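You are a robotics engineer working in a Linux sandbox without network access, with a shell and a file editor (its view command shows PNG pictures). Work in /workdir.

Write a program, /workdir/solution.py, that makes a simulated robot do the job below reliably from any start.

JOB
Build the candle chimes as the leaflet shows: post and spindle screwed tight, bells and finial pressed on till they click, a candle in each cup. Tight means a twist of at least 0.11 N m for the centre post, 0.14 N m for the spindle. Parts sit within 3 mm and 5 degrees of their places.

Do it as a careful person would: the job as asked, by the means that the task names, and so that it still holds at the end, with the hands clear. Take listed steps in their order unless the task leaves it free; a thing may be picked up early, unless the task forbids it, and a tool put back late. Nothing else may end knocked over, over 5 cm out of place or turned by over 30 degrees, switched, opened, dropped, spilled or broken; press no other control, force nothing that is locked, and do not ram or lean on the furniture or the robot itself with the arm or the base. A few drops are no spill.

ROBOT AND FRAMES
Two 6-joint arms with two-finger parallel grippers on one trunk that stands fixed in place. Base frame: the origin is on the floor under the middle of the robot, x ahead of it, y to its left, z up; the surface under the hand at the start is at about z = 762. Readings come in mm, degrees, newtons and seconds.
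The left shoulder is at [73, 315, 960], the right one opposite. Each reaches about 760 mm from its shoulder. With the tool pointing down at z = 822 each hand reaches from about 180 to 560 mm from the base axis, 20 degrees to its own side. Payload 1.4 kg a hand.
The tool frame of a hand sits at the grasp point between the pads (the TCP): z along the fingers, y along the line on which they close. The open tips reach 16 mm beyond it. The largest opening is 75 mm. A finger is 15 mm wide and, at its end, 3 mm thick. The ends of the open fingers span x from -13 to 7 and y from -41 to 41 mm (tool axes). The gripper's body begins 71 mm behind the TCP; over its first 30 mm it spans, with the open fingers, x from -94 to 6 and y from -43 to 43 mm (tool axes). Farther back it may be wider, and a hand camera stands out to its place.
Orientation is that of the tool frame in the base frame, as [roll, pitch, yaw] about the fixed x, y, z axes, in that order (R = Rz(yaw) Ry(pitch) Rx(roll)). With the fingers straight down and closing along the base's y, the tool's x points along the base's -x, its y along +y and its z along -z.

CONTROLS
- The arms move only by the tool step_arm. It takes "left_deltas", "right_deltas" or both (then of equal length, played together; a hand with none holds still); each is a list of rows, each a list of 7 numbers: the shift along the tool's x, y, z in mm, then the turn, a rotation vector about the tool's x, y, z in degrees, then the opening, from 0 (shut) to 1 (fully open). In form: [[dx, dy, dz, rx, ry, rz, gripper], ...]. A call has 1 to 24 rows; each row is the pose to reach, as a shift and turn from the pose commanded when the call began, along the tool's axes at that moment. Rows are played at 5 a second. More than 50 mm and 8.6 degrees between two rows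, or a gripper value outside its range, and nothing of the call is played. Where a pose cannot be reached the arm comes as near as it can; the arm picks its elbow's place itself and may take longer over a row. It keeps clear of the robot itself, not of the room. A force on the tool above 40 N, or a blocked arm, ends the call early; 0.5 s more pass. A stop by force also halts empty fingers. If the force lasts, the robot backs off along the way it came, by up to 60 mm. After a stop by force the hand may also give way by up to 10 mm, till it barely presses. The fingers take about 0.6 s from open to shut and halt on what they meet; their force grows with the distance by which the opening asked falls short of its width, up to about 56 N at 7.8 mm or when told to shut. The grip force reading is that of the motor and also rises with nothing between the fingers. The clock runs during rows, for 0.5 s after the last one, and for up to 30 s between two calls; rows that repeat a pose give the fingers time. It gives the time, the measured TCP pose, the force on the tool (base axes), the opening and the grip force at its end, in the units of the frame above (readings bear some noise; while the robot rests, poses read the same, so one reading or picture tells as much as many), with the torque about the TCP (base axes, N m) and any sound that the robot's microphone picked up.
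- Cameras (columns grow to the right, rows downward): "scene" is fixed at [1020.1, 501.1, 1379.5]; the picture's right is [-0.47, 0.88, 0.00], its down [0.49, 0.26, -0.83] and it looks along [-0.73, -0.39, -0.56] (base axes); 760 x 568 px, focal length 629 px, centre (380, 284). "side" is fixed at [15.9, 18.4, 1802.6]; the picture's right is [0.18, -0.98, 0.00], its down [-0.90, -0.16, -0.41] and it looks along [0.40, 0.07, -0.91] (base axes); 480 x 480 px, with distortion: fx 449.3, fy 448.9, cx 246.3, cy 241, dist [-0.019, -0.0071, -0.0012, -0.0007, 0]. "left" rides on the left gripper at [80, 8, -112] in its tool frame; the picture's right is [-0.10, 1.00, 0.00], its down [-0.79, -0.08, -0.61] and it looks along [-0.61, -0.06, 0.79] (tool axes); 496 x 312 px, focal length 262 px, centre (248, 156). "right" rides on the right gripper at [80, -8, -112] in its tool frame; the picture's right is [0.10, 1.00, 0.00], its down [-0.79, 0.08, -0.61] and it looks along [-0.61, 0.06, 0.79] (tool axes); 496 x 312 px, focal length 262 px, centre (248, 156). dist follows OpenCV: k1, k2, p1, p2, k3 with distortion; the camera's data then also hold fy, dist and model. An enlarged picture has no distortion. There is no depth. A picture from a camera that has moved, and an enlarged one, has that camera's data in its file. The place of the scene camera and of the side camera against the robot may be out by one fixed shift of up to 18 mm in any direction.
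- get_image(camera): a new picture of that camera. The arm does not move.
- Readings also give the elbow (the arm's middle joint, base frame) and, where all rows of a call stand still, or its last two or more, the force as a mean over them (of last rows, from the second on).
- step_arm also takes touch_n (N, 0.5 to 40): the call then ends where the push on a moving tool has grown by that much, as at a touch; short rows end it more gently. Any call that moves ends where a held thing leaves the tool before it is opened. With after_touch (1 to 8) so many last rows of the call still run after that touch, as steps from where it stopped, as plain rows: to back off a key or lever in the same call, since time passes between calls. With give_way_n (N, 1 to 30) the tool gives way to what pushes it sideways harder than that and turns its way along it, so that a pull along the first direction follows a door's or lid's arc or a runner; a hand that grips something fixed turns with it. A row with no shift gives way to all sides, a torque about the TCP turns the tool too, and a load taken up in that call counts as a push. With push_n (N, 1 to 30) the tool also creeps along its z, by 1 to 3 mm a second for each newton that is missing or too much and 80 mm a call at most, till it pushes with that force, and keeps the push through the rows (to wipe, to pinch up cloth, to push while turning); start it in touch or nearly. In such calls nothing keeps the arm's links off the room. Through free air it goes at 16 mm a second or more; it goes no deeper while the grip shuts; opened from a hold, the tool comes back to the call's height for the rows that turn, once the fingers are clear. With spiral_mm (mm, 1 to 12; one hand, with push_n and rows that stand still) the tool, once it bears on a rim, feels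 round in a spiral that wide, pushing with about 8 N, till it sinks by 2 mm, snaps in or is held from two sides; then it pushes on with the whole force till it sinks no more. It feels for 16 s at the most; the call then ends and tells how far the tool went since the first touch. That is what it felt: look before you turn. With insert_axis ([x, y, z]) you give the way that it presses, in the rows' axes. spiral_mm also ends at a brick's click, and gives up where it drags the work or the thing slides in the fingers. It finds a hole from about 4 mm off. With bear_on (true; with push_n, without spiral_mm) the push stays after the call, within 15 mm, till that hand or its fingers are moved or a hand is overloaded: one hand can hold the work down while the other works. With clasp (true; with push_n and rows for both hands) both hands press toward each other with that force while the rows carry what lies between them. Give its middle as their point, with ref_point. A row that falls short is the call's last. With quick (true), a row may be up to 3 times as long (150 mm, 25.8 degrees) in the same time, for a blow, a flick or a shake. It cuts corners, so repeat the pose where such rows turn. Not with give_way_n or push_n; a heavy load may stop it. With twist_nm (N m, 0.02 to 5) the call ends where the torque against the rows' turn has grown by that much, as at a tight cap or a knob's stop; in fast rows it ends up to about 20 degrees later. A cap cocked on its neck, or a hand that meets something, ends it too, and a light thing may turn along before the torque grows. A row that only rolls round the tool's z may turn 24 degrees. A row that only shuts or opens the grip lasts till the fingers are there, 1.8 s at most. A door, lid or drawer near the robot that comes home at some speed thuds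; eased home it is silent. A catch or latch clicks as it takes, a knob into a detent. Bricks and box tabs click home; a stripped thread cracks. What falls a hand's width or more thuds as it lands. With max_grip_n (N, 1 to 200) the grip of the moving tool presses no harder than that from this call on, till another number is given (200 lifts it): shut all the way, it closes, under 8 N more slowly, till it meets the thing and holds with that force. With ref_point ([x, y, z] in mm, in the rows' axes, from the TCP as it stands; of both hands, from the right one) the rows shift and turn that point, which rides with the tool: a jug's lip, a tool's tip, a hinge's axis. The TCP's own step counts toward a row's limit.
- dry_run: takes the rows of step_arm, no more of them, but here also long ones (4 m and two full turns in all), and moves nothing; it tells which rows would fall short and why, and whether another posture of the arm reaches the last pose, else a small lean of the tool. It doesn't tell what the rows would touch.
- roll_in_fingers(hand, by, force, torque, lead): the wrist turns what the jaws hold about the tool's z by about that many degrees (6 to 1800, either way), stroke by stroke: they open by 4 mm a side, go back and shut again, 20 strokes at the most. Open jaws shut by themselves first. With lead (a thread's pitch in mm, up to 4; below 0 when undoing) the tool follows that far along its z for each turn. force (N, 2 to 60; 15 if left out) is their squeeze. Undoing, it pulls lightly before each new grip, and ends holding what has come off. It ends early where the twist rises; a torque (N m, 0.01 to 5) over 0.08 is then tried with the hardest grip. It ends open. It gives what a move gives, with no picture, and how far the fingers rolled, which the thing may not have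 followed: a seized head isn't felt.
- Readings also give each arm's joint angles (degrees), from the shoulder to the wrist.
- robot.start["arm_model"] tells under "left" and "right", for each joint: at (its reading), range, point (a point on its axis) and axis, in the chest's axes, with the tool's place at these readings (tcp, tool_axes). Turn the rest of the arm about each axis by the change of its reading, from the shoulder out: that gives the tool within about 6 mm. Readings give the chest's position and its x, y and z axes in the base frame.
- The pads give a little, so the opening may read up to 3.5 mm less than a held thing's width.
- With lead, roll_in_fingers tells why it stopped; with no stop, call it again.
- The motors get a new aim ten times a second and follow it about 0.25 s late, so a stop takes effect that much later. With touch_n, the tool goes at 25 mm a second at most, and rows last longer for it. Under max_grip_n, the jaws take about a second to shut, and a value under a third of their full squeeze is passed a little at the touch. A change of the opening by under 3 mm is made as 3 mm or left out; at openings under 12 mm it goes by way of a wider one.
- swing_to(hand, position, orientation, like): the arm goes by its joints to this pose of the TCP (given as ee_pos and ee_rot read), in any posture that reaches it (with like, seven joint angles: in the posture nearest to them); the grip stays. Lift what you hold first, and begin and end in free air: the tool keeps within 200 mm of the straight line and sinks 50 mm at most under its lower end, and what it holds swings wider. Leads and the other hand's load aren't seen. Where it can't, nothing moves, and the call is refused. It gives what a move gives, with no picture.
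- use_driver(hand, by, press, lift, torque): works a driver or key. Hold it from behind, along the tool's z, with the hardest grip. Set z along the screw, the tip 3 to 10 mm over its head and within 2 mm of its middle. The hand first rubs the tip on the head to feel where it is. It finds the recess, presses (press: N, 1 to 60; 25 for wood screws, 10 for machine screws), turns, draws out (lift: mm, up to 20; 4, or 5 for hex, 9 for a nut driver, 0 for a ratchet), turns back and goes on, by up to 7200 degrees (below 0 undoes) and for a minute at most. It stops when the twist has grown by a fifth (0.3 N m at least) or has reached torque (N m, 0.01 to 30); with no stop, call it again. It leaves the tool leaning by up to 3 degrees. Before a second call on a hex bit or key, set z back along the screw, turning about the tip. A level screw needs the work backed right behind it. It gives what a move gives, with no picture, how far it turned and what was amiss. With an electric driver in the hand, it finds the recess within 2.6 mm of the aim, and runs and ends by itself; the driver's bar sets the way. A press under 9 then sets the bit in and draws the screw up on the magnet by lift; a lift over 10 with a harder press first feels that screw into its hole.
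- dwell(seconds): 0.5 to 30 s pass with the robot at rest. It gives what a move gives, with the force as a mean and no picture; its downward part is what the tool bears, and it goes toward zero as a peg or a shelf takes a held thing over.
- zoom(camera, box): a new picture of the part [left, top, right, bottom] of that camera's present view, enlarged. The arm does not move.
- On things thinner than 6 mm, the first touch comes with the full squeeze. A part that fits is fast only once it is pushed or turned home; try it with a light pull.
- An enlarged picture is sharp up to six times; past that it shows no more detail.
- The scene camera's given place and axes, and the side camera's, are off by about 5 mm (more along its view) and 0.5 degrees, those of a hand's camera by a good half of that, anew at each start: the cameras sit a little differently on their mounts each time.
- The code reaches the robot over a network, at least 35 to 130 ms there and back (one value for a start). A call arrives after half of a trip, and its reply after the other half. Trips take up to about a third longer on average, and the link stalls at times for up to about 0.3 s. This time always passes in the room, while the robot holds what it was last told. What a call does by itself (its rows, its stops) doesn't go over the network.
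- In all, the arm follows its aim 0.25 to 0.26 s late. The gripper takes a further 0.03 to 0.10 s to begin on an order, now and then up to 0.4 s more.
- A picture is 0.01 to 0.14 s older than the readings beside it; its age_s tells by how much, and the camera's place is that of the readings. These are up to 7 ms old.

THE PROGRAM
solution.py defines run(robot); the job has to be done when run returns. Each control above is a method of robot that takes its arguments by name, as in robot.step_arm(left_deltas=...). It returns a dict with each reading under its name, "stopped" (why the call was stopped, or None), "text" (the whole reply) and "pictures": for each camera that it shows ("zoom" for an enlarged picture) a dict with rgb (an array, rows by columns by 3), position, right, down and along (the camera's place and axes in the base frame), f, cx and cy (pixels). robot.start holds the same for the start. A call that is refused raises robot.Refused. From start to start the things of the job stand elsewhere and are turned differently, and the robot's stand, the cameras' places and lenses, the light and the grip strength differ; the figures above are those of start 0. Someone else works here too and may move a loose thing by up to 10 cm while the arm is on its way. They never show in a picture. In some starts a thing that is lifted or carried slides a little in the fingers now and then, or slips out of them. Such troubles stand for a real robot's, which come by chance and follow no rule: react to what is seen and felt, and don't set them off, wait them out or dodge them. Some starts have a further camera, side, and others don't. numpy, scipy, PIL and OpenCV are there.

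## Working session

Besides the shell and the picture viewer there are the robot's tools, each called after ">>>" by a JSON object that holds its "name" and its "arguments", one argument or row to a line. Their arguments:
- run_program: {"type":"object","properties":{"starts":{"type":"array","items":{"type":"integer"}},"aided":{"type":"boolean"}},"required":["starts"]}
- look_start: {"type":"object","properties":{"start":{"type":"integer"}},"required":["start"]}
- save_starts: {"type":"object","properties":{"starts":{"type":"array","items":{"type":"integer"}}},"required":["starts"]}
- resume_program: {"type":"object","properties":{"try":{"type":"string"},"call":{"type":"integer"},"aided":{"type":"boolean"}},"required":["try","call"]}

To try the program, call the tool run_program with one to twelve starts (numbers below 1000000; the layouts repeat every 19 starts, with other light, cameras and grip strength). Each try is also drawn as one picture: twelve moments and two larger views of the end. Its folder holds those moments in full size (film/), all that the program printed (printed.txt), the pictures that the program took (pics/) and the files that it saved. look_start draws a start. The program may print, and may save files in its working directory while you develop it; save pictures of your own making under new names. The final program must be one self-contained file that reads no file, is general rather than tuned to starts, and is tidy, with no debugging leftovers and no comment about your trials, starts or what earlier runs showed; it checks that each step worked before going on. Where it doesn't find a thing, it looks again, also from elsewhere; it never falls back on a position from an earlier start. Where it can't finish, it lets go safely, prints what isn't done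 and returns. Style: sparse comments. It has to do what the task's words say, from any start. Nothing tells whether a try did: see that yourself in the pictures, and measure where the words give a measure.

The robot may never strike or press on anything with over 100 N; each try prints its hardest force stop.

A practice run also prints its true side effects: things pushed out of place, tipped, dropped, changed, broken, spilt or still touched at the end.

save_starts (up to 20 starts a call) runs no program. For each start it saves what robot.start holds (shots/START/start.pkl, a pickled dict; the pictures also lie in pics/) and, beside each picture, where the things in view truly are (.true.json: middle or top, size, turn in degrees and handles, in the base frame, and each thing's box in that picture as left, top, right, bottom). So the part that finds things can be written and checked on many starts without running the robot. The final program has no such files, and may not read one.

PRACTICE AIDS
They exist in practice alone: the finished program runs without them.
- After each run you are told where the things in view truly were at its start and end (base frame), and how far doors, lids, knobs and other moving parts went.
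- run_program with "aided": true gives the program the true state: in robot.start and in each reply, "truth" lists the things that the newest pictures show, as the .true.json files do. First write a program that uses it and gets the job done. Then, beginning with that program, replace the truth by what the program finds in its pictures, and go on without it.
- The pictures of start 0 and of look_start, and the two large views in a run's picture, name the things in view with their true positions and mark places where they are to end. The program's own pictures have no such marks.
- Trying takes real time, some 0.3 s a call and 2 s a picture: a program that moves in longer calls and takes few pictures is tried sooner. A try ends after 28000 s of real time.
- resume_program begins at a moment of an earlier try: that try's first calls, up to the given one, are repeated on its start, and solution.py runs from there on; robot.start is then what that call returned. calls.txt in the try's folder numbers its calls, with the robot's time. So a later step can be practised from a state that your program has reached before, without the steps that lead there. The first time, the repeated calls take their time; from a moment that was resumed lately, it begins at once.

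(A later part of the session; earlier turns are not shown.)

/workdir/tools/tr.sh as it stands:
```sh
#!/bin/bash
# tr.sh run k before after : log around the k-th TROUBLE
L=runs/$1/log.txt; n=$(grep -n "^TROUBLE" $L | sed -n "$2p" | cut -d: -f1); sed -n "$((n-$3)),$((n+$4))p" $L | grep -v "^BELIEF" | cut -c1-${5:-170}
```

```bash
cd /workdir && grep -E "^BELIEF" runs/029_start41/log.txt | sed -E 's/.*(base [^;]*;).*/\1/' | tr '\n' ' '; tools/tr.sh 029_start41 2 50 30 | cut -c1-230
```

```text
base 347,21,778 y10 t0; base 341,24,778 y10 t0; base 342,24,778 y9 t0; base 345,24,778 y9 t0; base 345,24,778 y9 t0; base 346,23,778 y9 t0; base 346,23,778 y9 t0; base 344,23,778 y9 t0; base 343,24,778 y9 t0; base 343,24,778 y9 t0; base 318,1,778 y4 t0; base 323,1,778 y5 t0; base 323,1,778 y5 t0; base 324,1,778 y5 t0; base 324,1,778 y5 t0; base 323,1,778 y5 t0; base 323,1,778 y5 t0; -- grasp left candle 
-- approach left candle 
  #382 t516 L1 0.0mm 0.0d g36 > 376.5 70.1 906.8 F-0,0,-1 M0.03 op36.5 sq0   
 route left 3 cpu0.2 
  #383 t520 L13 352.3mm 5.3d g36 > 381.0 429.7 907.0 F0,-1,1 M0.03 op36.5 sq0   
-- check left candle 
   @384 left: fing 94/0.0 cand 80/1.7 
   @385 scene: cand 88/0.0 
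   @386 scene: rack 91/0.0 whee 81/0.0 arm 80/0.0 spin 82/0.0 fini 78/0.0 bell 69/0.0 bell 66/0.0 
  #387 t523 L8 48.5mm 0.5d g36 touch_=18 > 379.1 431.2 858.5 F-0,-1,0 M0.00 op36.5 sq0   
   @388 left: fing 86/0.0 fing 94/0.0 cand 83/0.5 
  #389 t525 L3 13.7mm 0.3d g36 touch_=18 > 380.5 431.4 845.4 F-1,1,1 M-0.02 op36.5 sq0   
   @390 left: fing 85/0.0 fing 93/0.0 cand 82/0.7 
  #391 t526 L2 2.9mm 0.1d g36 > 380.0 430.6 843.1 F0,1,2 M-0.01 op36.5 sq0   
  #392 t527 L2 0.7mm 0.1d g36 > 380.6 430.7 841.7 F0,1,1 M-0.01 op36.5 sq0   
  #393 t528 L2 0.7mm 0.1d g36 > 379.5 430.0 841.0 F-0,-0,0 M-0.02 op36.5 sq0   
  #394 t531 L3 0.0mm 0.0d g0 max_gr=12 > 379.3 429.6 840.2 F0,0,0 M0.00 op11.8 sq14   
  #395 t533 L6 49.3mm 0.3d g0 > 378.8 429.1 883.5 F-0,0,-2 M-0.03 op11.8 sq14   
   @396 left: fing 40/0.0 fing 69/0.0 cand 55/1.1 cand 59/4.3 
 in hand -0.6,-2.1,1.8 tilt 0.8 yaw -0 
 route left 3 cpu0.8 
  #397 t539 L24 344.7mm 162.7d g0 > 266.1 87.6 916.1 F0,-1,1 M-0.02 op11.8 sq14   
  #398 t541 L4 63.8mm 0.1d g0 > 299.6 56.2 878.4 F-2,0,-1 M0.02 op11.8 sq14   
-- enter left base 
   @399 left: fing 31/0.0 fing 77/0.0 base 90/2.3 cand 56/0.8 cand 78/2.5 cand 89/0.2 cand 90/0.4 whee 75/0.4 post 73/0.1 arm 78/0.1 
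   @400 scene: base 89/0.0 cand 92/2.5 
  #401 t543 L3 11.8mm 1.2d g0 > 302.3 54.7 869.5 F0,-1,1 M0.00 op11.8 sq14   
  #402 t544 L1 3.7mm 0.4d g0 > 302.2 56.7 864.9 F-0,1,0 M-0.01 op11.8 sq14   
  #403 t544 L1 0.7mm 0.1d g0 > 302.6 57.6 864.2 F1,-2,0 M-0.02 op11.8 sq14   
   @404 left: fing 28/0.0 fing 81/0.0 base 87/0.6 cand 60/0.2 cand 61/2.5 cand 85/0.2 cand 86/0.3 whee 79/0.2 post 73/0.0 arm 74/0.0 
   @405 scene: base 89/0.0 cand 91/0.2 
  #406 t546 L1 1.2mm 0.2d g0 > 301.9 57.3 864.6 F-0,1,-2 M0.00 op11.8 sq14   
 hover -0.1,-0.5,19.9 tilt 0.3 yaw -0 
  #407 t547 L2 3.9mm 0.1d g0 > 302.6 58.0 863.0 F-1,0,0 M0.01 op11.8 sq13   
  #408 t548 L3 3.9mm 0.0d g0 > 303.0 57.2 859.7 F0,-1,0 M0.00 op11.8 sq14   
  #409 t549 L3 3.7mm 0.1d g0 > 303.1 57.8 856.1 F-1,1,1 M0.07 op11.8 sq14   
  #410 t550 L3 3.3mm 0.2d g0 > 302.7 57.3 852.3 F0,-0,1 M0.00 op11.8 sq14   
  #411 t551 L2 2.8mm 0.2d g0 > 302.6 57.2 849.8 F0,1,0 M-0.03 op11.8 sq14   
  #412 t552 L3 3.0mm 0.1d g0 > 302.4 56.8 846.2 F0,0,1 M0.01 op11.8 sq14   
  #413 t554 L2 3.0mm 0.1d g0 > 302.2 56.4 845.0 F0,-0,4 M-0.07 op11.8 sq13   
  #414 t555 L3 3.1mm 0.1d g0 > 303.0 57.8 845.1 F0,-1,5 M-0.01 op11.8 sq14   
 sunk 0.3,1.1,0.5 tilt 0.3 yaw -1 
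   @415 left: fing 17/0.0 fing 84/0.0 base 88/0.4 cand 57/0.1 cand 72/4.7 
   @416 scene: base 87/0.0 cand 71/0.8 cand 75/1.5 
-- release left base 
  #417 t556 L1 4.5mm 0.4d g0 > 302.8 57.5 845.8 F0,0,2 M0.03 op11.8 sq14   
  #418 t557 L3 0.0mm 0.0d g28 > 303.1 57.6 845.6 F1,-1,1 M0.01 op28.8 sq0   
  #419 t560 L8 68.3mm 0.4d g28 > 302.5 58.3 907.0 F-0,-0,0 M-0.02 op28.8 sq0   
   @420 left: fing 94/0.0 fing 95/0.0 base 89/0.7 cand 78/0.7 cand 78/0.1 cand 85/0.0 post 76/0.2 
   @421 scene: base 89/0.0 cand 83/1.3 
TROUBLE Trouble("the candle doesn't sit right") t560 #421 verify:1901 <leave:1893 <place:1905 <place_candle:1951 <perform:2170 <build:2195 
  #422 t561 L3 4.3mm 0.5d g28 > 303.0 58.2 907.1 F0,0,0 M-0.03 op28.8 sq0   
  #423 t563 L2 0.0mm 0.0d g36 > 302.4 58.7 906.5 F0,-0,0 M-0.04 op35.8 sq0   
  #424 t564 L4 30.5mm 0.3d g36 > 302.7 58.5 934.3 F0,-0,-1 M0.02 op35.8 sq0   
  #425 t566 L4 28.2mm 0.0d g36 > 301.6 59.0 962.0 F-0,0,-1 M-0.01 op35.8 sq0   
  #426 t567 R3 2.6mm 0.1d g36 > 253.9 -472.9 989.0 F-0,0,-1 M0.02 op37.1 sq0   
STEP 4 candle 4 in its cup 
-- take candle 
  #427 t573 L22 361.4mm 164.5d g36 > 284.2 434.3 982.2 F-1,0,-1 M-0.06 op35.8 sq0   
  #428 t575 L6 46.1mm 26.5d g36 > 252.0 469.3 985.6 F2,0,0 M-0.07 op35.8 sq0   
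 OPTION cpu2: 97 right [('lean 4 toward -231', array([302.4,  55.6, 844.9])), ('lean 0 toward -250', array([300.9,  55.2, 846. ]))] 
-- grasp right candle 
-- approach right candle 
  #433 t576 R1 0.0mm 0.0d g36 > 254.1 -473.0 989.3 F-0,0,-1 M0.05 op37.1 sq0   
 route right 3 cpu0.5 
  #434 t582 R24 535.6mm 168.1d g36 > 297.7 27.4 979.5 F-2,-4,-2 M-0.02 op37.1 sq0   
  #435 t584 R4 76.0mm 0.1d g36 > 305.1 56.6 911.0 F1,-0,-0 M0.02 op37.1 sq0   
-- check right candle 
   @436 right: fing 95/0.0 fing 93/0.0 cand 75!5/6.1 base 83!4/5.4 post 74/0.9 
   @437 scene: cand 79/0.2 
   @438 scene: rack 87/0.1 whee 82/0.0 arm 78/0.0 spin 79/0.0 fini 73/0.0 bell 67/0.0 bell 74/0.0 
  #439 t587 R8 47.1mm 2.5d g36 touch_=18 > 302.6 57.4 863.2 F1,2,1 M0.06 op37.1 sq0   
   @440 right: fing 93/0.0 fing 92/0.0 cand 77/1.0 base 85/0.6 post 79/0.2 
  #441 t589 R4 14.1mm 0.8d g36 touch_=18 > 302.0 55.8 848.7 F-0,-0,0 M-0.04 op37.1 sq0   
   @442 right: fing 91/0.0 fing 89/0.0 cand 82/0.3 
  #443 t590 R2 2.9mm 0.3d g36 > 303.0 55.8 846.2 F2,3,1 M0.00 op37.1 sq0   
  #444 t591 R2 1.1mm 0.2d g36 > 300.8 54.9 843.5 F-1,-2,-0 M-0.02 op37.1 sq0   
  #445 t592 R2 2.0mm 0.4d g36 > 301.2 55.8 843.1 F1,-0,0 M0.03 op37.1 sq0   
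  #446 t595 R3 0.0mm 0.0d g0 max_gr=12 > 300.2 55.7 843.2 F0,-0,0 M-0.02 op11.8 sq11   
  #447 t596 R6 48.8mm 0.2d g0 > 301.3 57.6 889.3 F0,0,-1 M0.05 op11.8 sq11   
```

```bash
cd /workdir && tools/tr.sh 029_start41 3 75 60 200
```

```text
  #532 t672 R3 3.0mm 0.2d g0 > 346.8 24.5 944.1 F1,0,-1 M-0.01 op17.0 sq24   
  #533 t673 R5 3.1mm 0.1d g0 > 346.7 24.3 941.7 F1,-0,-0 M0.05 op17.0 sq23   
  #534 t675 R5 3.6mm 0.2d g0 > 347.3 22.8 936.5 F-3,-6,-3 M0.01 op17.0 sq24   
  #535 t676 R4 4.1mm 0.2d g0 > 346.1 24.5 934.5 F0,1,-0 M-0.01 op17.0 sq23   
  #536 t678 R4 4.2mm 0.2d g0 > 346.6 23.9 930.7 F1,0,-1 M0.01 op17.0 sq24   
  #537 t679 R4 4.5mm 0.3d g0 > 346.5 23.9 928.3 F1,0,0 M0.02 op17.0 sq23   
  #538 t680 R4 2.7mm 0.1d g0 > 346.9 23.8 924.6 F0,0,-0 M0.03 op17.0 sq24   
  #539 t682 R4 3.1mm 0.1d g0 > 346.8 23.7 922.4 F0,2,0 M-0.02 op17.0 sq24   
  #540 t683 R3 2.0mm 0.1d g0 > 346.1 24.3 921.4 F1,1,2 M0.02 op17.0 sq24   
 sunk -0.1,-1.0,0.2 tilt 0.1 yaw 0 
   @541 right: fing 38/0.0 fing 37/0.0 arm 61/0.0 arm 61/0.2 post 72/0.3 
   @542 scene: arm 76/0.1 post 72/0.0 
  #543 t684 R2 0.6mm 0.0d g0 > 346.2 24.3 921.3 F1,1,1 M-0.03 op17.0 sq24   
  #544 t686 R3 0.4mm 0.1d g0 > 346.7 23.9 921.2 F-0,-0,0 M-0.01 op17.0 sq24   
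 sunk -0.6,-0.5,0.0 tilt 0.1 yaw -0 
-- release right post 
  #545 t686 R1 3.6mm 0.3d g0 > 347.4 23.3 921.6 F-2,-4,-3 M0.00 op17.0 sq23   
  #546 t688 R3 0.0mm 0.0d g34 > 347.9 24.3 922.6 F-0,-1,-2 M0.01 op34.2 sq0   
  #547 t690 R6 51.1mm 0.1d g34 > 349.0 25.9 973.5 F-2,-3,-2 M-0.01 op34.2 sq0   
   @548 right: fing 65/0.0 fing 85/0.0 arm 73/1.1 post 74/1.3 base 84/0.4 cand 64/0.2 cand 69/0.1 cand 74/0.1 cand 64/0.3 spin 80/0.3 
   @549 scene: arm 80/0.1 post 77/0.0 
 VERIFIED arm -0.7,-0.4,0.2 tilt 0.4 yaw -37 
CHECKPOINT 6 call 549 t690 cpu77 
STEP 6 spindle screwed tight 
-- start_thread spindle 
-- take spindle 
  #550 t696 R23 505.6mm 168.8d g34 > 292.6 -447.5 990.1 F4,-2,2 M0.04 op34.2 sq0   
  #551 t698 R5 50.1mm 22.3d g34 > 252.3 -469.2 985.9 F-0,1,-1 M0.00 op34.2 sq0   
 OPTION cpu0: 72 left [('lean 44 toward -79', array([343.7, 170.3, 779.6])), ('lean 45 toward 65', array([346.4,  31.3, 934. ]))] 
-- grasp left spindle 
-- approach left spindle 
  #556 t699 L1 0.0mm 0.0d g45 > 250.1 469.9 985.0 F1,-0,0 M0.02 op44.8 sq0   
  #557 t703 L18 348.3mm 121.7d g45 > 344.7 170.2 824.4 F-0,0,1 M-0.01 op44.8 sq0   
-- check left spindle 
   @558 left: spin 64/3.2 spin 68/4.4 base 78/1.0 
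   @559 scene: spin 83/0.0 
 chart left @560 
 guess spindle 0.64 at [349.1 140.5 772.4] cpu0.5 
   @561 scene: rack 89/0.1 whee 81/0.0 bell 68/0.0 bell 67/0.0 
  #562 t706 L5 27.5mm 0.8d g45 touch_=18 > 341.4 170.7 793.7 F-3,0,1 M0.02 op44.8 sq0   
   @563 left: fing 90/0.0 fing 86/0.0 spin 72/0.1 spin 71/1.5 base 71/0.7 
  #564 t708 L3 13.7mm 0.4d g45 touch_=18 > 343.0 169.9 781.3 F1,1,2 M0.00 op44.8 sq0   
   @565 left: fing 91/0.0 fing 88/0.0 spin 79/0.5 
  #566 t710 L2 1.9mm 0.3d g45 > 343.9 170.8 778.9 F1,0,0 M-0.02 op44.8 sq0   
  #567 t712 L3 0.0mm 0.0d g0 max_gr=30 > 341.7 170.2 777.9 F-1,1,1 M0.02 op19.8 sq27   
  #568 t713 L6 46.8mm 0.4d g0 > 338.2 169.5 820.7 F-1,0,-4 M-0.03 op19.8 sq27   
   @569 left: fing 59/0.0 fing 79/0.0 spin 87/1.4 
 in hand -0.9,0.1,-1.4 tilt 0.3 yaw -1 
 route left 3 cpu0.3 
  #570 t720 L24 189.5mm 150.6d g0 > 341.8 34.9 953.3 F-5,0,-1 M-0.02 op19.8 sq27   
  #571 t721 L2 4.6mm 3.8d g0 > 345.1 31.3 953.2 F-2,0,-2 M0.00 op19.8 sq27   
-- enter left post 
   @572 left: fing 53/0.0 fing 73/0.0 post 71/5.5 post 65/5.3 spin 85/0.6 base 23/0.2 cand 4/0.3 cand 57/1.6 cand 6/1.9 arm 13/0.8 
   @573 scene: post 84/0.0 spin 40/0.6 spin 74/3.9 
  #574 t723 L2 9.8mm 2.2d g0 > 346.3 34.4 943.6 F-2,-1,0 M0.07 op19.8 sq28   
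  #575 t723 L1 1.5mm 0.3d g0 > 347.0 34.8 942.3 F-4,-1,0 M0.03 op19.8 sq28   
  #576 t724 L1 0.4mm 0.2d g0 > 347.2 34.6 941.9 F-2,-0,-0 M-0.01 op19.8 sq27   
   @577 left: fing 52/0.0 fing 65/0.0 post 57/0.5 post 57/0.6 spin 63/3.1 spin 85/4.5 base 22/0.4 cand 7/0.2 cand 50/0.2 cand 6/0.1 arm 15/0.6 
   @578 scene: post 81/0.0 spin 45/0.7 spin 76/5.1 
  #579 t726 L1 0.6mm 0.5d g0 > 347.8 34.6 942.4 F-3,-0,-0 M0.06 op19.8 sq27   
 hover 0.0,0.3,6.9 tilt 0.1 yaw -1 
  #580 t727 L2 3.6mm 0.0d g0 > 347.8 34.5 939.9 F0,1,0 M0.00 op19.8 sq27   
  #581 t728 L3 3.5mm 0.1d g0 > 348.0 34.7 938.8 F-0,-0,0 M0.02 op19.8 sq27   
  #582 t730 L4 4.4mm 0.2d g0 > 348.1 35.0 936.1 F2,2,4 M-0.01 op19.8 sq27   
  #583 t731 L3 2.7mm 0.3d g0 > 347.5 34.2 936.1 F-1,1,3 M0.02 op19.8 sq28   
 sunk 0.6,0.4,0.6 tilt 0.4 yaw -1 
   @584 left: fing 56/0.0 fing 66/0.0 post 53/1.5 post 55/1.8 spin 63/1.9 spin 84/4.8 
   @585 scene: post 82/0.0 spin 47/1.7 spin 78/4.3 
  #588 t733 L3 9.1mm 16.7d g0 twist_=0.2 > 349.6 34.0 937.3 F-8,1,-0 M0.08 op19.8 sq27   
-- release left post 
  #589 t734 L1 1.3mm 0.4d g0 > 349.4 33.5 937.8 F0,-1,-0 M-0.02 op19.8 sq27   
  #590 t735 L3 0.0mm 0.0d g37 > 349.6 33.7 937.7 F0,-0,-0 M-0.03 op36.8 sq0   
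  #591 t736 L4 24.5mm 0.2d g37 > 348.0 34.0 955.4 F-0,0,-2 M-0.03 op36.8 sq0   
   @592 left: fing 69/0.0 fing 89/0.0 post 56/3.0 post 65/3.2 spin 82/4.6 base 18/1.8 cand 5/0.3 cand 53/1.0 cand 7/0.5 arm 18/1.2 
TROUBLE Trouble("the spindle doesn't sit right") t736 #592 verify:1901 <leave:1893 <start_thread:1992 <screw_on:2099 <perform:2170 <build:2195 
  #593 t738 L3 5.9mm 0.4d g37 > 348.7 33.8 955.8 F2,1,-1 M-0.02 op36.8 sq0   
  #594 t740 L4 26.8mm 8.6d g37 > 347.1 33.3 981.0 F2,-0,0 M0.00 op36.8 sq0   
  #595 t741 L4 27.2mm 3.8d g37 > 346.0 33.2 1006.2 F-0,-0,-1 M0.02 op36.8 sq0   
  #596 t742 L4 23.2mm 8.0d g37 > 345.7 33.0 1033.6 F2,0,-0 M0.01 op36.8 sq0   
  #597 t744 L4 29.0mm 3.8d g37 > 346.9 32.5 1061.4 F6,-1,2 M0.03 op36.8 sq0   
  #598 t745 R3 3.0mm 0.3d g34 > 253.8 -469.4 987.5 F-1,1,-1 M-0.02 op34.2 sq0   
  #599 t746 R2 0.0mm 0.0d g36 > 254.4 -470.0 988.4 F-1,0,-0 M0.00 op37.1 sq0   
STEP 6 spindle screwed tight 
-- start_thread spindle 
-- take spindle 
  #600 t750 L14 449.5mm 57.2d g37 > 249.5 470.4 984.4 F1,0,1 M0.03 op36.8 sq0   
 OPTION cpu1: 87 right [('lean 32 toward 50', array([342.7,  23.5, 933.8])), ('lean 30 toward 46', array([339.9,  21.2, 934.7]))] 
-- grasp right spindle 
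-- approach right spindle 
  #605 t751 R1 0.0mm 0.0d g45 > 254.3 -470.1 988.5 F1,0,-0 M0.03 op45.1 sq0   
 route right 3 cpu0.5 
  #606 t756 R20 535.3mm 92.9d g45 > 342.2 26.3 1026.4 F2,2,2 M0.02 op45.1 sq0   
-- check right spindle 
   @607 right: spin 76/5.2 arm 67/2.6 bell 60/2.6 
   @608 scene: spin 41/0.7 spin 81/6.4 
   @609 scene: rack 89/0.0 whee 81/0.0 fini 74/0.0 bell 65/0.0 bell 74/0.0 
  #610 t761 R11 79.2mm 1.4d g45 touch_=18 > 340.2 20.3 951.5 F1,1,-0 M-0.01 op45.1 sq0   
   @611 right: fing 65/0.0 fing 70/0.0 spin 62!3/4.7 spin 66/5.0 arm 64/1.5 bell 61/1.7 bell 60/1.1 
  #612 t763 R3 13.8mm 0.6d g45 touch_=18 > 339.7 21.9 937.3 F-1,-1,-0 M-0.01 op45.1 sq0   
   @613 right: fing 66/0.0 fing 69/0.0 spin 62/0.6 spin 63/0.8 
  #614 t764 R2 2.3mm 0.1d g45 > 340.0 22.0 935.5 F-1,0,-0 M-0.01 op45.1 sq0   
  #615 t765 R2 1.0mm 0.1d g45 > 339.0 20.2 932.8 F-0,-2,-2 M0.00 op45.1 sq0   
  #616 t768 R3 0.0mm 0.0d g0 max_gr=30 > 338.5 21.1 933.1 F-1,-2,0 M0.01 op19.8 sq27   
  #617 t769 R6 50.4mm 0.3d g0 > 327.9 7.5 956.6 F-2,-2,-9 M0.00 op19.8 sq26   
   @618 right: fing 63/0.0 fing 59/0.0 spin 57/0.7 spin 56/2.2 
 in hand 1.2,0.1,0.1 tilt 0.4 yaw 0 
  #619 t771 R3 20.5mm 3.8d g0 > 328.5 8.5 938.8 F1,0,-4 M-0.01 op19.8 sq27   
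-- enter right post 
   @620 right: fing 59/0.0 fing 69/0.0 post 37/1.0 post 66!4/8.0 spin 70/0.3 spin 69/1.5 base 11/1.2 cand 72/13.7 cand 3/2.7 arm 30/1.1 fini 89/2.5 bell 45/2.4 bell 63/0.8 
   @621 scene: post 29/0.4 post 44/6.0 spin 63/0.7 spin 71/2.1 
  #622 t773 R2 17.8mm 1.5d g0 > 325.3 5.7 935.8 F1,2,-2 M0.04 op19.8 sq27   
  #623 t774 R3 1.5mm 0.3d g0 > 325.9 4.9 935.5 F-1,-0,-3 M-0.03 op19.8 sq27   
  #624 t775 R3 0.7mm 0.2d g0 > 325.6 5.1 935.4 F-1,-0,-4 M0.00 op19.8 sq27   
  #625 t777 R3 0.3mm 0.0d g0 > 325.9 4.8 935.4 F-1,-1,-4 M0.00 op19.8 sq27   
  #626 t778 R3 0.1mm 0.1d g0 > 325.9 4.8 935.3 F-1,-2,-3 M0.02 op19.8 sq27   
   @627 right: fing 60/0.0 fing 69/0.0 post 56/2.1 post 59/6.2 spin 68/0.2 spin 67/1.8 base 6/0.2 cand 67!4/2.6 cand 5/0.8 arm 21/0.2 fini 81/2.5 bell 51/1.8 bell 68/0.8 
   @628 scene: post 25/0.9 post 56/12.9 spin 56/0.2 spin 67/2.3 
  #629 t780 R2 15.9mm 6.2d g0 > 319.9 3.0 934.9 F-0,-1,-7 M0.03 op19.8 sq27   
  #630 t781 R2 1.2mm 0.4d g0 > 319.8 3.0 934.9 F0,-1,-5 M0.05 op19.8 sq27   
  #631 t782 R2 0.3mm 0.2d g0 > 319.7 3.0 934.9 F2,2,-3 M0.03 op19.8 sq27   
  #632 t783 R2 0.5mm 0.2d g0 > 319.5 2.8 935.1 F0,-0,-6 M-0.01 op19.8 sq27   
  #633 t784 R2 0.6mm 0.2d g0 > 319.2 2.8 935.0 F-1,-1,-6 M0.00 op19.8 sq27   
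   @634 right: fing 60/0.0 fing 63/0.0 post 63/1.9 post 65/2.4 spin 68/1.7 spin 73/2.9 base 91/0.3 cand 77/1.4 cand 59/1.2 arm 72/1.0 fini 83/1.2 bell 22/1.1 bell 66/0.9 
   @635 scene: post 27/0.0 post 72/2.0 spin 47/0.1 spin 71/4.9 
  #636 t786 R3 2.5mm 4.0d g0 > 322.8 3.4 935.4 F-2,-2,-7 M0.00 op19.8 sq28   
  #637 t787 R3 4.4mm 0.7d g0 > 323.8 3.2 936.1 F-1,0,-7 M-0.01 op19.8 sq27   
  #638 t788 R2 1.5mm 0.4d g0 > 323.9 3.7 936.2 F-1,-0,-7 M-0.01 op19.8 sq27   
  #639 t789 R2 1.9mm 0.1d g0 > 324.1 3.6 935.8 F2,1,-2 M0.02 op19.8 sq27   
  #640 t790 R2 0.7mm 0.1d g0 > 324.2 3.4 936.1 F0,1,-4 M-0.04 op19.8 sq26   
   @641 right: fing 59/0.0 fing 59/0.0 post 64/2.2 post 67/2.6 spin 64!3/3.9 spin 75/4.8 base 77/0.3 cand 68/0.4 cand 65/0.2 arm 72/0.6 fini 91/0.7 bell 57/1.2 bell 65/0.5 
   @642 scene: post 62/0.1 post 62/0.7 spin 51/1.2 spin 70/3.9 
  #643 t792 R2 8.4mm 4.2d g0 > 320.4 1.7 934.6 F-3,-5,-9 M-0.03 op19.8 sq27   
  #644 t794 R2 1.1mm 0.1d g0 > 321.5 0.9 934.5 F-1,-1,-7 M0.01 op19.8 sq27   
  #645 t794 R2 0.8mm 0.1d g0 > 321.2 1.3 934.5 F1,1,-5 M-0.03 op19.8 sq27   
```

```bash
cd /workdir && cat tools/mont.py | head -20; d=runs/029_start41; python3 tools/mont.py /tmp/m.png 3 520 $d/v0572_left.jpg $d/v0573_scene.jpg $d/v0577_left.jpg $d/v0578_scene.jpg $d/v0592_left.jpg $d/v0608_scene.jpg
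```

```text
import sys, cv2, numpy as np
def mont(files,out,cols=2,w=760):
    ims=[]
    for f in files:
        im=cv2.imread(f) if isinstance(f,str) else f
        im=cv2.resize(im,(w,int(im.shape[0]*w/im.shape[1])),interpolation=cv2.INTER_AREA if w<im.shape[1] else cv2.INTER_CUBIC)
        if isinstance(f,str): cv2.putText(im,f.split('/')[-1][:-4],(3,12),0,0.4,(0,160,0),1)
        ims.append(im)
    h=max(i.shape[0] for i in ims)
    ims=[np.pad(i,((0,h-i.shape[0]),(0,0),(0,0))) for i in ims]
    while len(ims)%cols: ims.append(np.zeros_like(ims[0]))
    cv2.imwrite(out,np.vstack([np.hstack(ims[i:i+cols]) for i in range(0,len(ims),cols)]))
if __name__=='__main__':
    mont(sys.argv[4:],sys.argv[1],int(sys.argv[2]),int(sys.argv[3]))
```

View /tmp/m.png

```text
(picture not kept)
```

```bash
cd /workdir && cat src/sight.py src/arm.py
```

```text
def tints(rgb):
    """How much each pixel looks like brass, like wax, and dark."""
    r, g, b = np.moveaxis(rgb.astype(np.float32), -1, 0)
    top = np.maximum(np.maximum(r, g), b)
    return np.stack([(np.minimum(r, g) - b) / (top + 25), (r - 1.25 * g + 0.25 * b) / (top + 25) * 0.6,
                     -np.log(top + 20) * 0.35], -1)


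class View:
    """A picture, tied to the node of its camera (axes: right, down, along)."""

    def __init__(self, picture, camera):
        self.camera, self.rgb = camera, np.asarray(picture["rgb"])
        self.f, self.centre = float(picture["f"]), np.array([picture["cx"], picture["cy"]]) - 0.5
        self.size = np.array(self.rgb.shape[1::-1])
        soft = cv2.GaussianBlur(self.rgb.astype(np.float32), (0, 0), 0.7)
        self.colour = np.sqrt(soft + 8) * 8
        self.tint = tints(soft)

    def pixels(self, points):
        p = apply(inv(self.camera.world()), points)
        return p[..., :2] / np.maximum(p[..., 2:], 1.0) * self.f + self.centre, p[..., 2]

    def ray(self, uv):
        d = (np.asarray(uv, float) - self.centre) / self.f
        return np.concatenate([d, np.ones_like(d[..., :1])], -1) @ self.camera.world()[:3, :3].T

    def eye(self):
        return self.camera.world()[:3, 3]

    def at_height(self, uv, z):
        d = self.ray(uv)
        return self.eye() + d * (z - self.eye()[2]) / np.minimum(d[..., 2:], -1e-6)

    def inside(self, uv, margin=0):
        return np.all((uv >= margin) & (uv <= self.size - 1 - margin), axis=-1)


def blocked(bodies, a, b, shrink=0.15):
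    bits = np.zeros(len(a), int)
    for body in bodies:
        T = inv(body.world())
        bits |= body.shape.hits(apply(T, a), apply(T, b), shrink)
    return bits


class Trace:
    """The visible edge points of one body in one view, and the picture's edges across them."""

    def __init__(self, view, body, bodies, spacing=5.0, most=420):
        self.view, self.body = view, body
        T, eye = body.world(), view.eye()
        self.scale = view.f / max(np.linalg.norm(apply(T, body.shape.corners.mean(0)) - eye), 40.0)
        rows = body.shape.edges(apply(inv(T), eye), max(spacing / self.scale, 0.8))
        uv, depth = view.pixels(apply(T, rows[:, :3]))
        rows = rows[view.inside(uv, 3) & (depth > 30)]
        rows = rows[np.linspace(0, len(rows) - 1, min(len(rows), 3 * most)).astype(int)]
        p = apply(T, rows[:, :3])
        back = (eye - p) / np.linalg.norm(eye - p, axis=1)[:, None]
        across = np.cross(back, rows[:, 3:6] @ T[:3, :3].T)
        steep = np.linalg.norm(across, axis=1)
        across /= np.maximum(steep, 1e-9)[:, None]
        outward = ((rows[:, 6:9] @ T[:3, :3].T) * across).sum(1)
        across *= np.where(outward < 0, -1, 1)[:, None]
        keep = steep > 0.15 * np.linalg.norm(rows[:, 3:6], axis=1)
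        keep &= blocked(bodies, p + back * (0.8 + rows[:, 9:10]), eye - back * 24) == 0
        keep = np.flatnonzero(keep)
        keep = keep[np.linspace(0, len(keep) - 1, min(len(keep), most)).astype(int)]
        rows, p, back, across = rows[keep], p[keep], back[keep], across[keep]
        self.local, self.stuff = rows[:, :3], rows[:, 10].astype(int)
        beside = p + across * max(0.7, 3.0 / self.scale)
        behind = blocked(bodies, beside - back * 400, beside + back * 25)
        self.outer = np.any(rows[:, 6:9] != 0, axis=1) & ((behind >> self.stuff) & 1 == 0)
        self.uv = view.pixels(p)[0]
        along = view.pixels(p + np.cross(across, back) * 0.2)[0] - self.uv
        normal = along[:, ::-1] * [1, -1] / np.maximum(np.linalg.norm(along, axis=1), 1e-9)[:, None]
        flip = (normal * (view.pixels(p + across * 0.2)[0] - self.uv)).sum(1) < 0
        self.normal = np.where(flip[:, None], -normal, normal)

    def scan(self, reach):
        """The strength of an edge of the expected kind at each offset along each normal."""
        steps = np.arange(-reach - 5, reach + 6, dtype=np.float32)
        side = self.normal[:, ::-1] * [1, -1]
        colour = tint = 0
        for s in (-1.3, 0.0, 1.3):
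            at = ((self.uv + s * side)[:, None] + steps[None, :, None] * self.normal[:, None]).astype(np.float32)
            colour = colour + cv2.remap(self.view.colour, at, None, cv2.INTER_LINEAR, None, cv2.BORDER_REPLICATE) / 3
            tint = tint + cv2.remap(self.view.tint, at, None, cv2.INTER_LINEAR, None, cv2.BORDER_REPLICATE) / 3
        jump = np.linalg.norm(colour[:, 6:-4] - colour[:, 4:-6], axis=2)
        channel = np.select([self.stuff == WAX, self.stuff == DARK], [1, 2], 0)
        tint = np.take_along_axis(tint, channel[:, None, None], 2)[..., 0]
        drop = (tint[:, 1:-9] + tint[:, 3:-7] - tint[:, 7:-3] - tint[:, 9:-1]) / 2
        tinted = self.outer & (self.stuff != STEEL) & (self.stuff != PAPER)
        kind = np.where(tinted[:, None], 0.15 + 0.85 * np.clip(drop / 0.13, -0.15, 1), 0.6)
        return jump, kind * jump / (jump + 7.0)

    def match(self, reach, count=4):
        jump, strength = self.scan(reach)
        left, mid, right = jump[:, :-2], jump[:, 1:-1], jump[:, 2:]
        peak = np.where((mid >= left) & (mid > right) & (mid > 2.2), strength[:, 1:-1], 0)
        steps = np.arange(1 - reach, reach)
        order = np.argsort(-peak * (1 - 0.5 * np.abs(steps) / reach), axis=1)[:, :count]
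        fine = 0.5 * (left - right) / np.minimum(left - 2 * mid + right, -1e-6)
        self.found = steps[order] + np.take_along_axis(fine, order, 1).clip(-0.5, 0.5)
        self.strength = np.take_along_axis(peak, order, 1)

    def offsets(self):
        uv = self.view.pixels(apply(self.body.world(), self.local))[0]
        return self.found - ((uv - self.uv) * self.normal).sum(1)[:, None]

    def pull(self, sigma):
        gap = self.offsets()
        w = self.strength * np.exp(-0.5 * (gap / sigma) ** 2)
        sharp = w * self.strength
        return (sharp * gap).sum(1) / (sharp.sum(1) + 1e-9), w.sum(1) / (w.sum(1) + 0.12) * self.strength.max(1)

    def rates(self):
        """How the offsets change with a twist of the body."""
        p = apply(self.body.world(), self.local)
        C = self.view.camera.world()
        c = apply(inv(C), p)
        g = np.c_[self.normal, -(self.normal * c[:, :2]).sum(1) / c[:, 2]] * (self.view.f / c[:, 2:])
        rate = g @ C[:3, :3].T
        return np.c_[rate, np.cross(p, rate)]

    def agreement(self):
        """For each point, how well the picture bears it out (0 to 1)."""
        tolerance = max(1.1, 0.35 * self.scale)
        best = np.where(self.outer & (self.stuff != STEEL) & (self.stuff != PAPER), 0.55, 0.25)
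        return (np.exp(-0.5 * (self.offsets() / tolerance) ** 2) * np.minimum(self.strength / best[:, None], 1)).max(1)

    def support(self):
        w = np.where(self.outer, 1.0, 0.35)
        return float(self.agreement() @ w / w.sum())

    def evidence(self, sigma_mm):
        """Normal equations for the body's twist, allowing for blurred edges and a model that is slightly off."""
        sigma = max(1.0, sigma_mm * self.scale)
        offset, w = self.pull(sigma)
        w = w * min(1.0, 60 / len(w)) / (0.5 * sigma + 0.4) ** 2
        J = np.c_[self.rates(), self.outer]
        H, g = J.T @ (J * w[:, None]), J.T @ (w * offset)
        size = np.ptp(self.local, axis=0).max() + 5
        A = np.linalg.inv(at_frame(pose(apply(self.body.world(), self.local.mean(0)))))
        slack = np.zeros((7, 7))
        slack[:6, :6], slack[6, 6] = A @ doubt(0.15, 18 / size) @ A.T, 0.3 + (0.15 * self.scale) ** 2
        K = np.linalg.inv(np.eye(7) + H @ slack)
        return (K @ H)[:6, :6], (K @ g)[:6]


def slide(belief, trace, cov):
    """Search for the shift in the picture that lays the edges best, and take it as a rough measurement."""
    view, body = trace.view, trace.body
    reach = int(np.clip(3.2 * np.sqrt(np.linalg.eigvalsh(cov)[1]), 6, 150))
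    stride = max(1, reach // 24)
    grid = np.arange(-(reach // stride), reach // stride + 1) * stride
    shifts = np.stack(np.meshgrid(grid, grid), -1).reshape(-1, 2)
    span = int(reach * 1.42) + 1
    strength = maximum_filter1d(trace.scan(span)[1], 2 * max(stride, int(0.5 * trace.scale)) + 1, axis=1)
    w = np.where(trace.outer, 1.0, 0.35)
    score = strength[np.arange(len(w))[None], np.round(shifts @ trace.normal.T).astype(int) + span] @ w / w.sum()
    score -= 0.008 * ((shifts @ np.linalg.inv(cov + np.eye(2) * 4)) * shifts).sum(1)
    belief.measure(pixel_rates(belief, view, body, trace.local.mean(0)), shifts[score.argmax()],
                   np.full(2, stride + 0.8 * trace.scale))


def pixel_rates(belief, view, body, local):
    p, C = apply(body.world(), local), view.camera.world()
    x, y, z = apply(inv(C), p)
    rate = np.array([[1, 0, -x / z], [0, 1, -y / z]]) * view.f / z @ C[:3, :3].T
    return np.c_[rate, np.cross(p, rate)] @ belief.relative(body, view.camera)


def register(belief, view, body, bodies):
    """Fit a body to a picture and update the belief. Gives the last trace, or None if too little is in view."""
    trace = Trace(view, body, bodies, most=220)
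    if len(trace.uv) < 14:
        return None
    M = pixel_rates(belief, view, body, trace.local.mean(0))
    cov = M @ belief.P @ M.T
    if np.trace(cov) > (1.2 * trace.scale) ** 2:
        slide(belief, trace, cov)
    J = trace.rates() @ belief.relative(body, view.camera)
    reach = np.sqrt(np.percentile(((J @ belief.P) * J).sum(1), 90)) / trace.scale
    x = np.zeros(len(belief.P))
    for sigma in [s for s in (6.0, 3.5, 2.0, 1.2) if s < 1.5 * reach] + [0.7, 0.4, 0.25]:
        trace = Trace(view, body, bodies)
        if len(trace.uv) < 10:
            return None
        trace.match(int(np.clip(2.8 * sigma * trace.scale, 5, 70)))
        M = belief.relative(body, view.camera)
        PM = belief.P @ M.T
        for _ in range(3):
            H, g = trace.evidence(sigma)
            gain = PM @ np.linalg.inv(np.eye(6) + H @ M @ PM)
            step = gain @ (g + H @ M @ x) - x
            belief.shift(step)
            x += step
    belief.P = belief.P - gain @ H @ PM.T
    belief.P = (belief.P + belief.P.T) / 2
    trace.surprise = float(np.sqrt(max(0.0, M @ x @ np.linalg.solve(M @ PM + np.eye(6) * 1e-12, M @ x))))
    return trace
class Linkage:
    """Six joints: a yaw, three parallel pitches, and a wrist yaw whose axis meets that of the roll."""

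    def __init__(self, model):
        real = [0, 1, 3, 4, 5, 6]
        self.at, self.limits = np.radians(np.array(model["at"])[real]), np.radians(np.array(model["range"])[real])
        self.origin = np.array(model["point"][0], float)
        self.points = np.array(model["point"])[real] - self.origin
        self.axes = np.array([unit(a) for a in np.array(model["axis"])[real]])
        self.home = pose(np.array(model["tcp"]) - self.origin,
                         Rotation.from_matrix(np.array(model["tool_axes"]).T).as_matrix())
        self.wrist = self.points[5] + self.axes[5] * ((self.points[4] - self.points[5]) @ self.axes[5])

    def frames(self, q):
        """How each link has moved from its place in the model."""
        T, out = np.eye(4), []
        for point, axis, turn in zip(self.points, self.axes, q - self.at):
            R = rot(axis * turn)
            T = T @ pose(point - R @ point, R)
            out.append(T)
        return out

    def hinges(self, frames):
        return (np.array([F[:3, :3] @ a for F, a in zip(frames, self.axes)]),
                np.array([apply(F, p) for F, p in zip(frames, self.points)]))

    def forward(self, q):
        return self.frames(q)[-1] @ self.home

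    def inverse(self, T):
        q = self.closed_form(T)
        return None if q is None else self.closed_form(shifted(T, T[:3, 3] - self.forward(q)[:3, 3]))

    def closed_form(self, T):
        p, a = self.points, self.axes
        D = T @ inv(self.home)
        yaw = angle_about(a[0], p[1], apply(D, self.wrist))
        D = pose(R=rot(-a[0] * yaw)) @ D
        roll_axis = D[:3, :3] @ a[5]
        wrist_axis = unit(np.cross(a[1], roll_axis)) * np.sign(np.cross(a[1], a[5]) @ a[4])
        pitch = angle_about(a[1], a[4], wrist_axis)
        aim = apply(D, self.wrist) + rot(a[1] * pitch) @ (p[3] - self.wrist) - p[1]
        upper, fore = p[2] - p[1], p[3] - p[2]
        cos = (aim @ aim - upper @ upper - fore @ fore) / (2 * np.linalg.norm(upper) * np.linalg.norm(fore))
        if abs(cos) > 1:
            return None
        bent = angle_about(a[1], upper, fore)
        elbow = np.sign(bent) * np.arccos(cos) - bent
        shoulder = angle_about(a[1], upper + rot(a[1] * elbow) @ fore, aim)
        swing = angle_about(wrist_axis, rot(a[1] * pitch) @ a[5], roll_axis)
        rest = (rot(a[1] * pitch) @ rot(a[4] * swing)).T @ D[:3, :3]
        turns = np.array([yaw, shoulder, elbow, pitch - shoulder - elbow, swing, angle_about(a[5], a[4], rest @ a[4])])
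        return wrap(self.at + turns, 2 * np.pi)

    def slack(self, q):
        """Degrees left to the nearest joint limit, or to a stretched elbow or wrist."""
        limits = np.degrees(self.limits)
        low = np.maximum(limits[:, 0], [-150, -80, 14, -90, 22, -120])
        high = np.minimum(limits[:, 1], [150, 120, 168, 90, 158, 120])
        return float(np.minimum(np.degrees(q) - low, high - np.degrees(q)).min())


class Joints(Node):
    """The tool's pose by the joint readings; its six errors are those of the joints."""

    def __init__(self, linkage, parent):
        super().__init__(np.eye(4), parent)
        self.linkage, self.offsets, self.q = linkage, np.zeros(6), linkage.at
        self.nudge(np.zeros(6))

    def nudge(self, x):
        self.offsets = self.offsets + x
        self.links = self.linkage.frames(self.q + self.offsets)
        self.T = self.links[-1] @ self.linkage.home

    def twists(self):
        axes, points = self.linkage.hinges([self.parent.world() @ F for F in self.links])
        return np.vstack([np.cross(points, axes).T, axes.T])


def picture_pose(picture):
    axes = np.c_[picture["right"], picture["down"], picture["along"]]
    return pose(picture["position"], Rotation.from_matrix(axes).as_matrix())


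class Arm:
    STROKE = 75.0
    PLAY = doubt(1.3, 0.45)
    STIFFNESS = np.array([80, 80, 80, 10, 10, 10]) * 1000.0
    MOST_LAG = np.radians(9.5)
    FRICTION = np.radians([0.1, 0.3, 0.35, 0.45, 0.2, 0.15])

    def __init__(self, side, start, belief):
        self.name, self.belief, self.grip = side, belief, 1.0
        self.held, self.held_at, self.refused = None, None, []
        self.sign = 1 if side == "left" else -1
        self.linkage = Linkage(start["arm_model"][side])
        self.mount = pose(self.linkage.origin + start["chest position"])
        self.shoulder = belief.add(Node(self.mount), doubt(2.5, 0.7))
        self.joints = belief.add(Joints(self.linkage, self.shoulder), np.diag(np.radians([2, 2, 2.5, 3, 3, 3]) ** 2))
        self.hand = belief.add(Node(np.eye(4), self.joints, make_palm(8 * self.sign), side + " hand"), self.PLAY)
        self.fingers = [Node(np.eye(4), self.hand, make_finger(s), "finger") for s in (1, -1)]
        self.jaw_points = np.vstack([f.shape.cloud + [0, s * self.STROKE / 2, 0] for f, s in zip(self.fingers, (1, -1))])
        p, a = self.linkage.points, self.linkage.axes
        motor = p[4] + unit(p[4] - self.linkage.wrist) * 25
        self.links = {k: Node(np.eye(4), self.shoulder, make_link(start, end, a[1], width), "link")
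                      for k, start, end, width in ((1, p[1], p[2], 42), (2, p[2], p[3], 46), (3, self.linkage.wrist, motor, 38))}
        self.read(start)
        self.aimed, self.lead = self.q, np.zeros(6)
        belief.fade(self.hand, 0.0, self.PLAY)
        self.camera = belief.add(Node(inv(self.reading) @ picture_pose(start["pictures"][side]), self.hand, name=side),
                                 doubt(2.7, 0.35))

    def read(self, reply):
        name = self.name
        self.reading = pose(reply[name + "_ee_pos"], Rotation.from_euler("xyz", reply[name + "_ee_rot"], degrees=True).as_matrix())
        self.opening, self.force = reply[name + "_opening"], np.array(reply[name + "_contact_force"], float)
        self.torque, self.squeeze = np.array(reply[name + "_wrist_torque"], float), reply[name + "_gripper_force"]
        q = self.linkage.inverse(inv(self.mount) @ self.reading)
        if q is None:
            q = np.radians(np.delete(reply[name + "_joint angles"], 2))
        travel = np.degrees(np.abs(q - self.joints.q))
        self.joints.q = q
        self.joints.nudge(np.zeros(6))
        if travel.max() > 0.15:
            keep = float(np.exp(-0.02 - travel.sum() / 150))
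            self.hand.T = blend(np.eye(4), self.hand.T, keep)
            self.belief.fade(self.hand, keep, self.PLAY)
            self.belief.P[self.joints.slot, self.joints.slot] += np.diag(np.radians(0.25) ** 2 * travel / 60)
        for finger, s in zip(self.fingers, (1, -1)):
            finger.T = pose([0, s * self.opening / 2, 0])
        for k, link in self.links.items():
            link.T = self.joints.links[k]

    @property
    def q(self):
        return self.joints.q

    def bodies(self):
        return [self.hand, *self.fingers, *self.links.values()]

    def tool(self, q=None):
        """Where the tool truly is, or would be at the readings q."""
        if q is None:
            return self.hand.world()
        return self.shoulder.T @ self.linkage.forward(q + self.joints.offsets) @ self.hand.T

    def solve(self, T, slack=0.0):
        q = self.linkage.inverse(inv(self.shoulder.T) @ T @ inv(self.hand.T))
        if q is None or self.linkage.slack(q - self.joints.offsets) < slack:
            return None
        return q - self.joints.offsets

    def frames(self, q):
        return [self.shoulder.T @ F for F in self.linkage.frames(q + self.joints.offsets)]

    def bend(self, q, point):
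        """How far the soft joints must be aimed past q for each newton that they push straight down at this point."""
        axes, points = self.linkage.hinges(self.frames(q))
        return np.cross(axes, points - point)[:, 2] / self.STIFFNESS

    def most_push(self, q, point):
        return float(self.MOST_LAG / np.abs(self.bend(q, point)).max())

    def own_room(self, q):
        """The robot keeps its hand, counted as wide open, a good way off its stand and its upper arm."""
        frames = [self.mount @ F for F in self.linkage.frames(q)]
        T = frames[-1] @ self.linkage.home
        jaws, (shoulder, elbow) = apply(T, self.jaw_points), apply(frames[1], self.linkage.points[1:3])
        hand = apply(T, [(88, 8 * self.sign, -123), (-45, 0, -80), (-45, 0, -170), (0, 0, -10)])
        along = np.clip((hand - shoulder) @ (elbow - shoulder) / np.sum((elbow - shoulder) ** 2), 0, 1)
        rooms = np.linalg.norm(hand - shoulder - np.outer(along, elbow - shoulder), axis=1) - [62, 115, 120, 78]
        core = STAND - [(0, 0, 18), (17, 0, 0)]
        return min(*rooms, np.linalg.norm(jaws - np.clip(jaws, *core), axis=1).min() - 10,
                   np.linalg.norm(hand[0] - np.clip(hand[0], *core)) - 32)

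    def clearance(self, q, opening, cloud, load=None, floor=0.0):
        """The least distance from the arm, and from a load (a shape and its pose in the hand), to the cloud or table."""
        frames = self.frames(q)
        T = frames[-1] @ self.linkage.home @ self.hand.T
        solids = [(finger.shape, T @ pose([0, s * opening / 2, 0])) for finger, s in zip(self.fingers, (1, -1))]
        solids += [(self.hand.shape, T), (self.links[3].shape, frames[3]), (self.links[2].shape, frames[2])]
        if load:
            solids.append((load[0], T @ load[1]))
        rooms = [min(shape.distance(apply(inv(F), cloud)), apply(F, shape.corners)[:, 2].min() - TABLE - floor)
                 for shape, F in solids]
        return min(self.own_room(q), *rooms)
```

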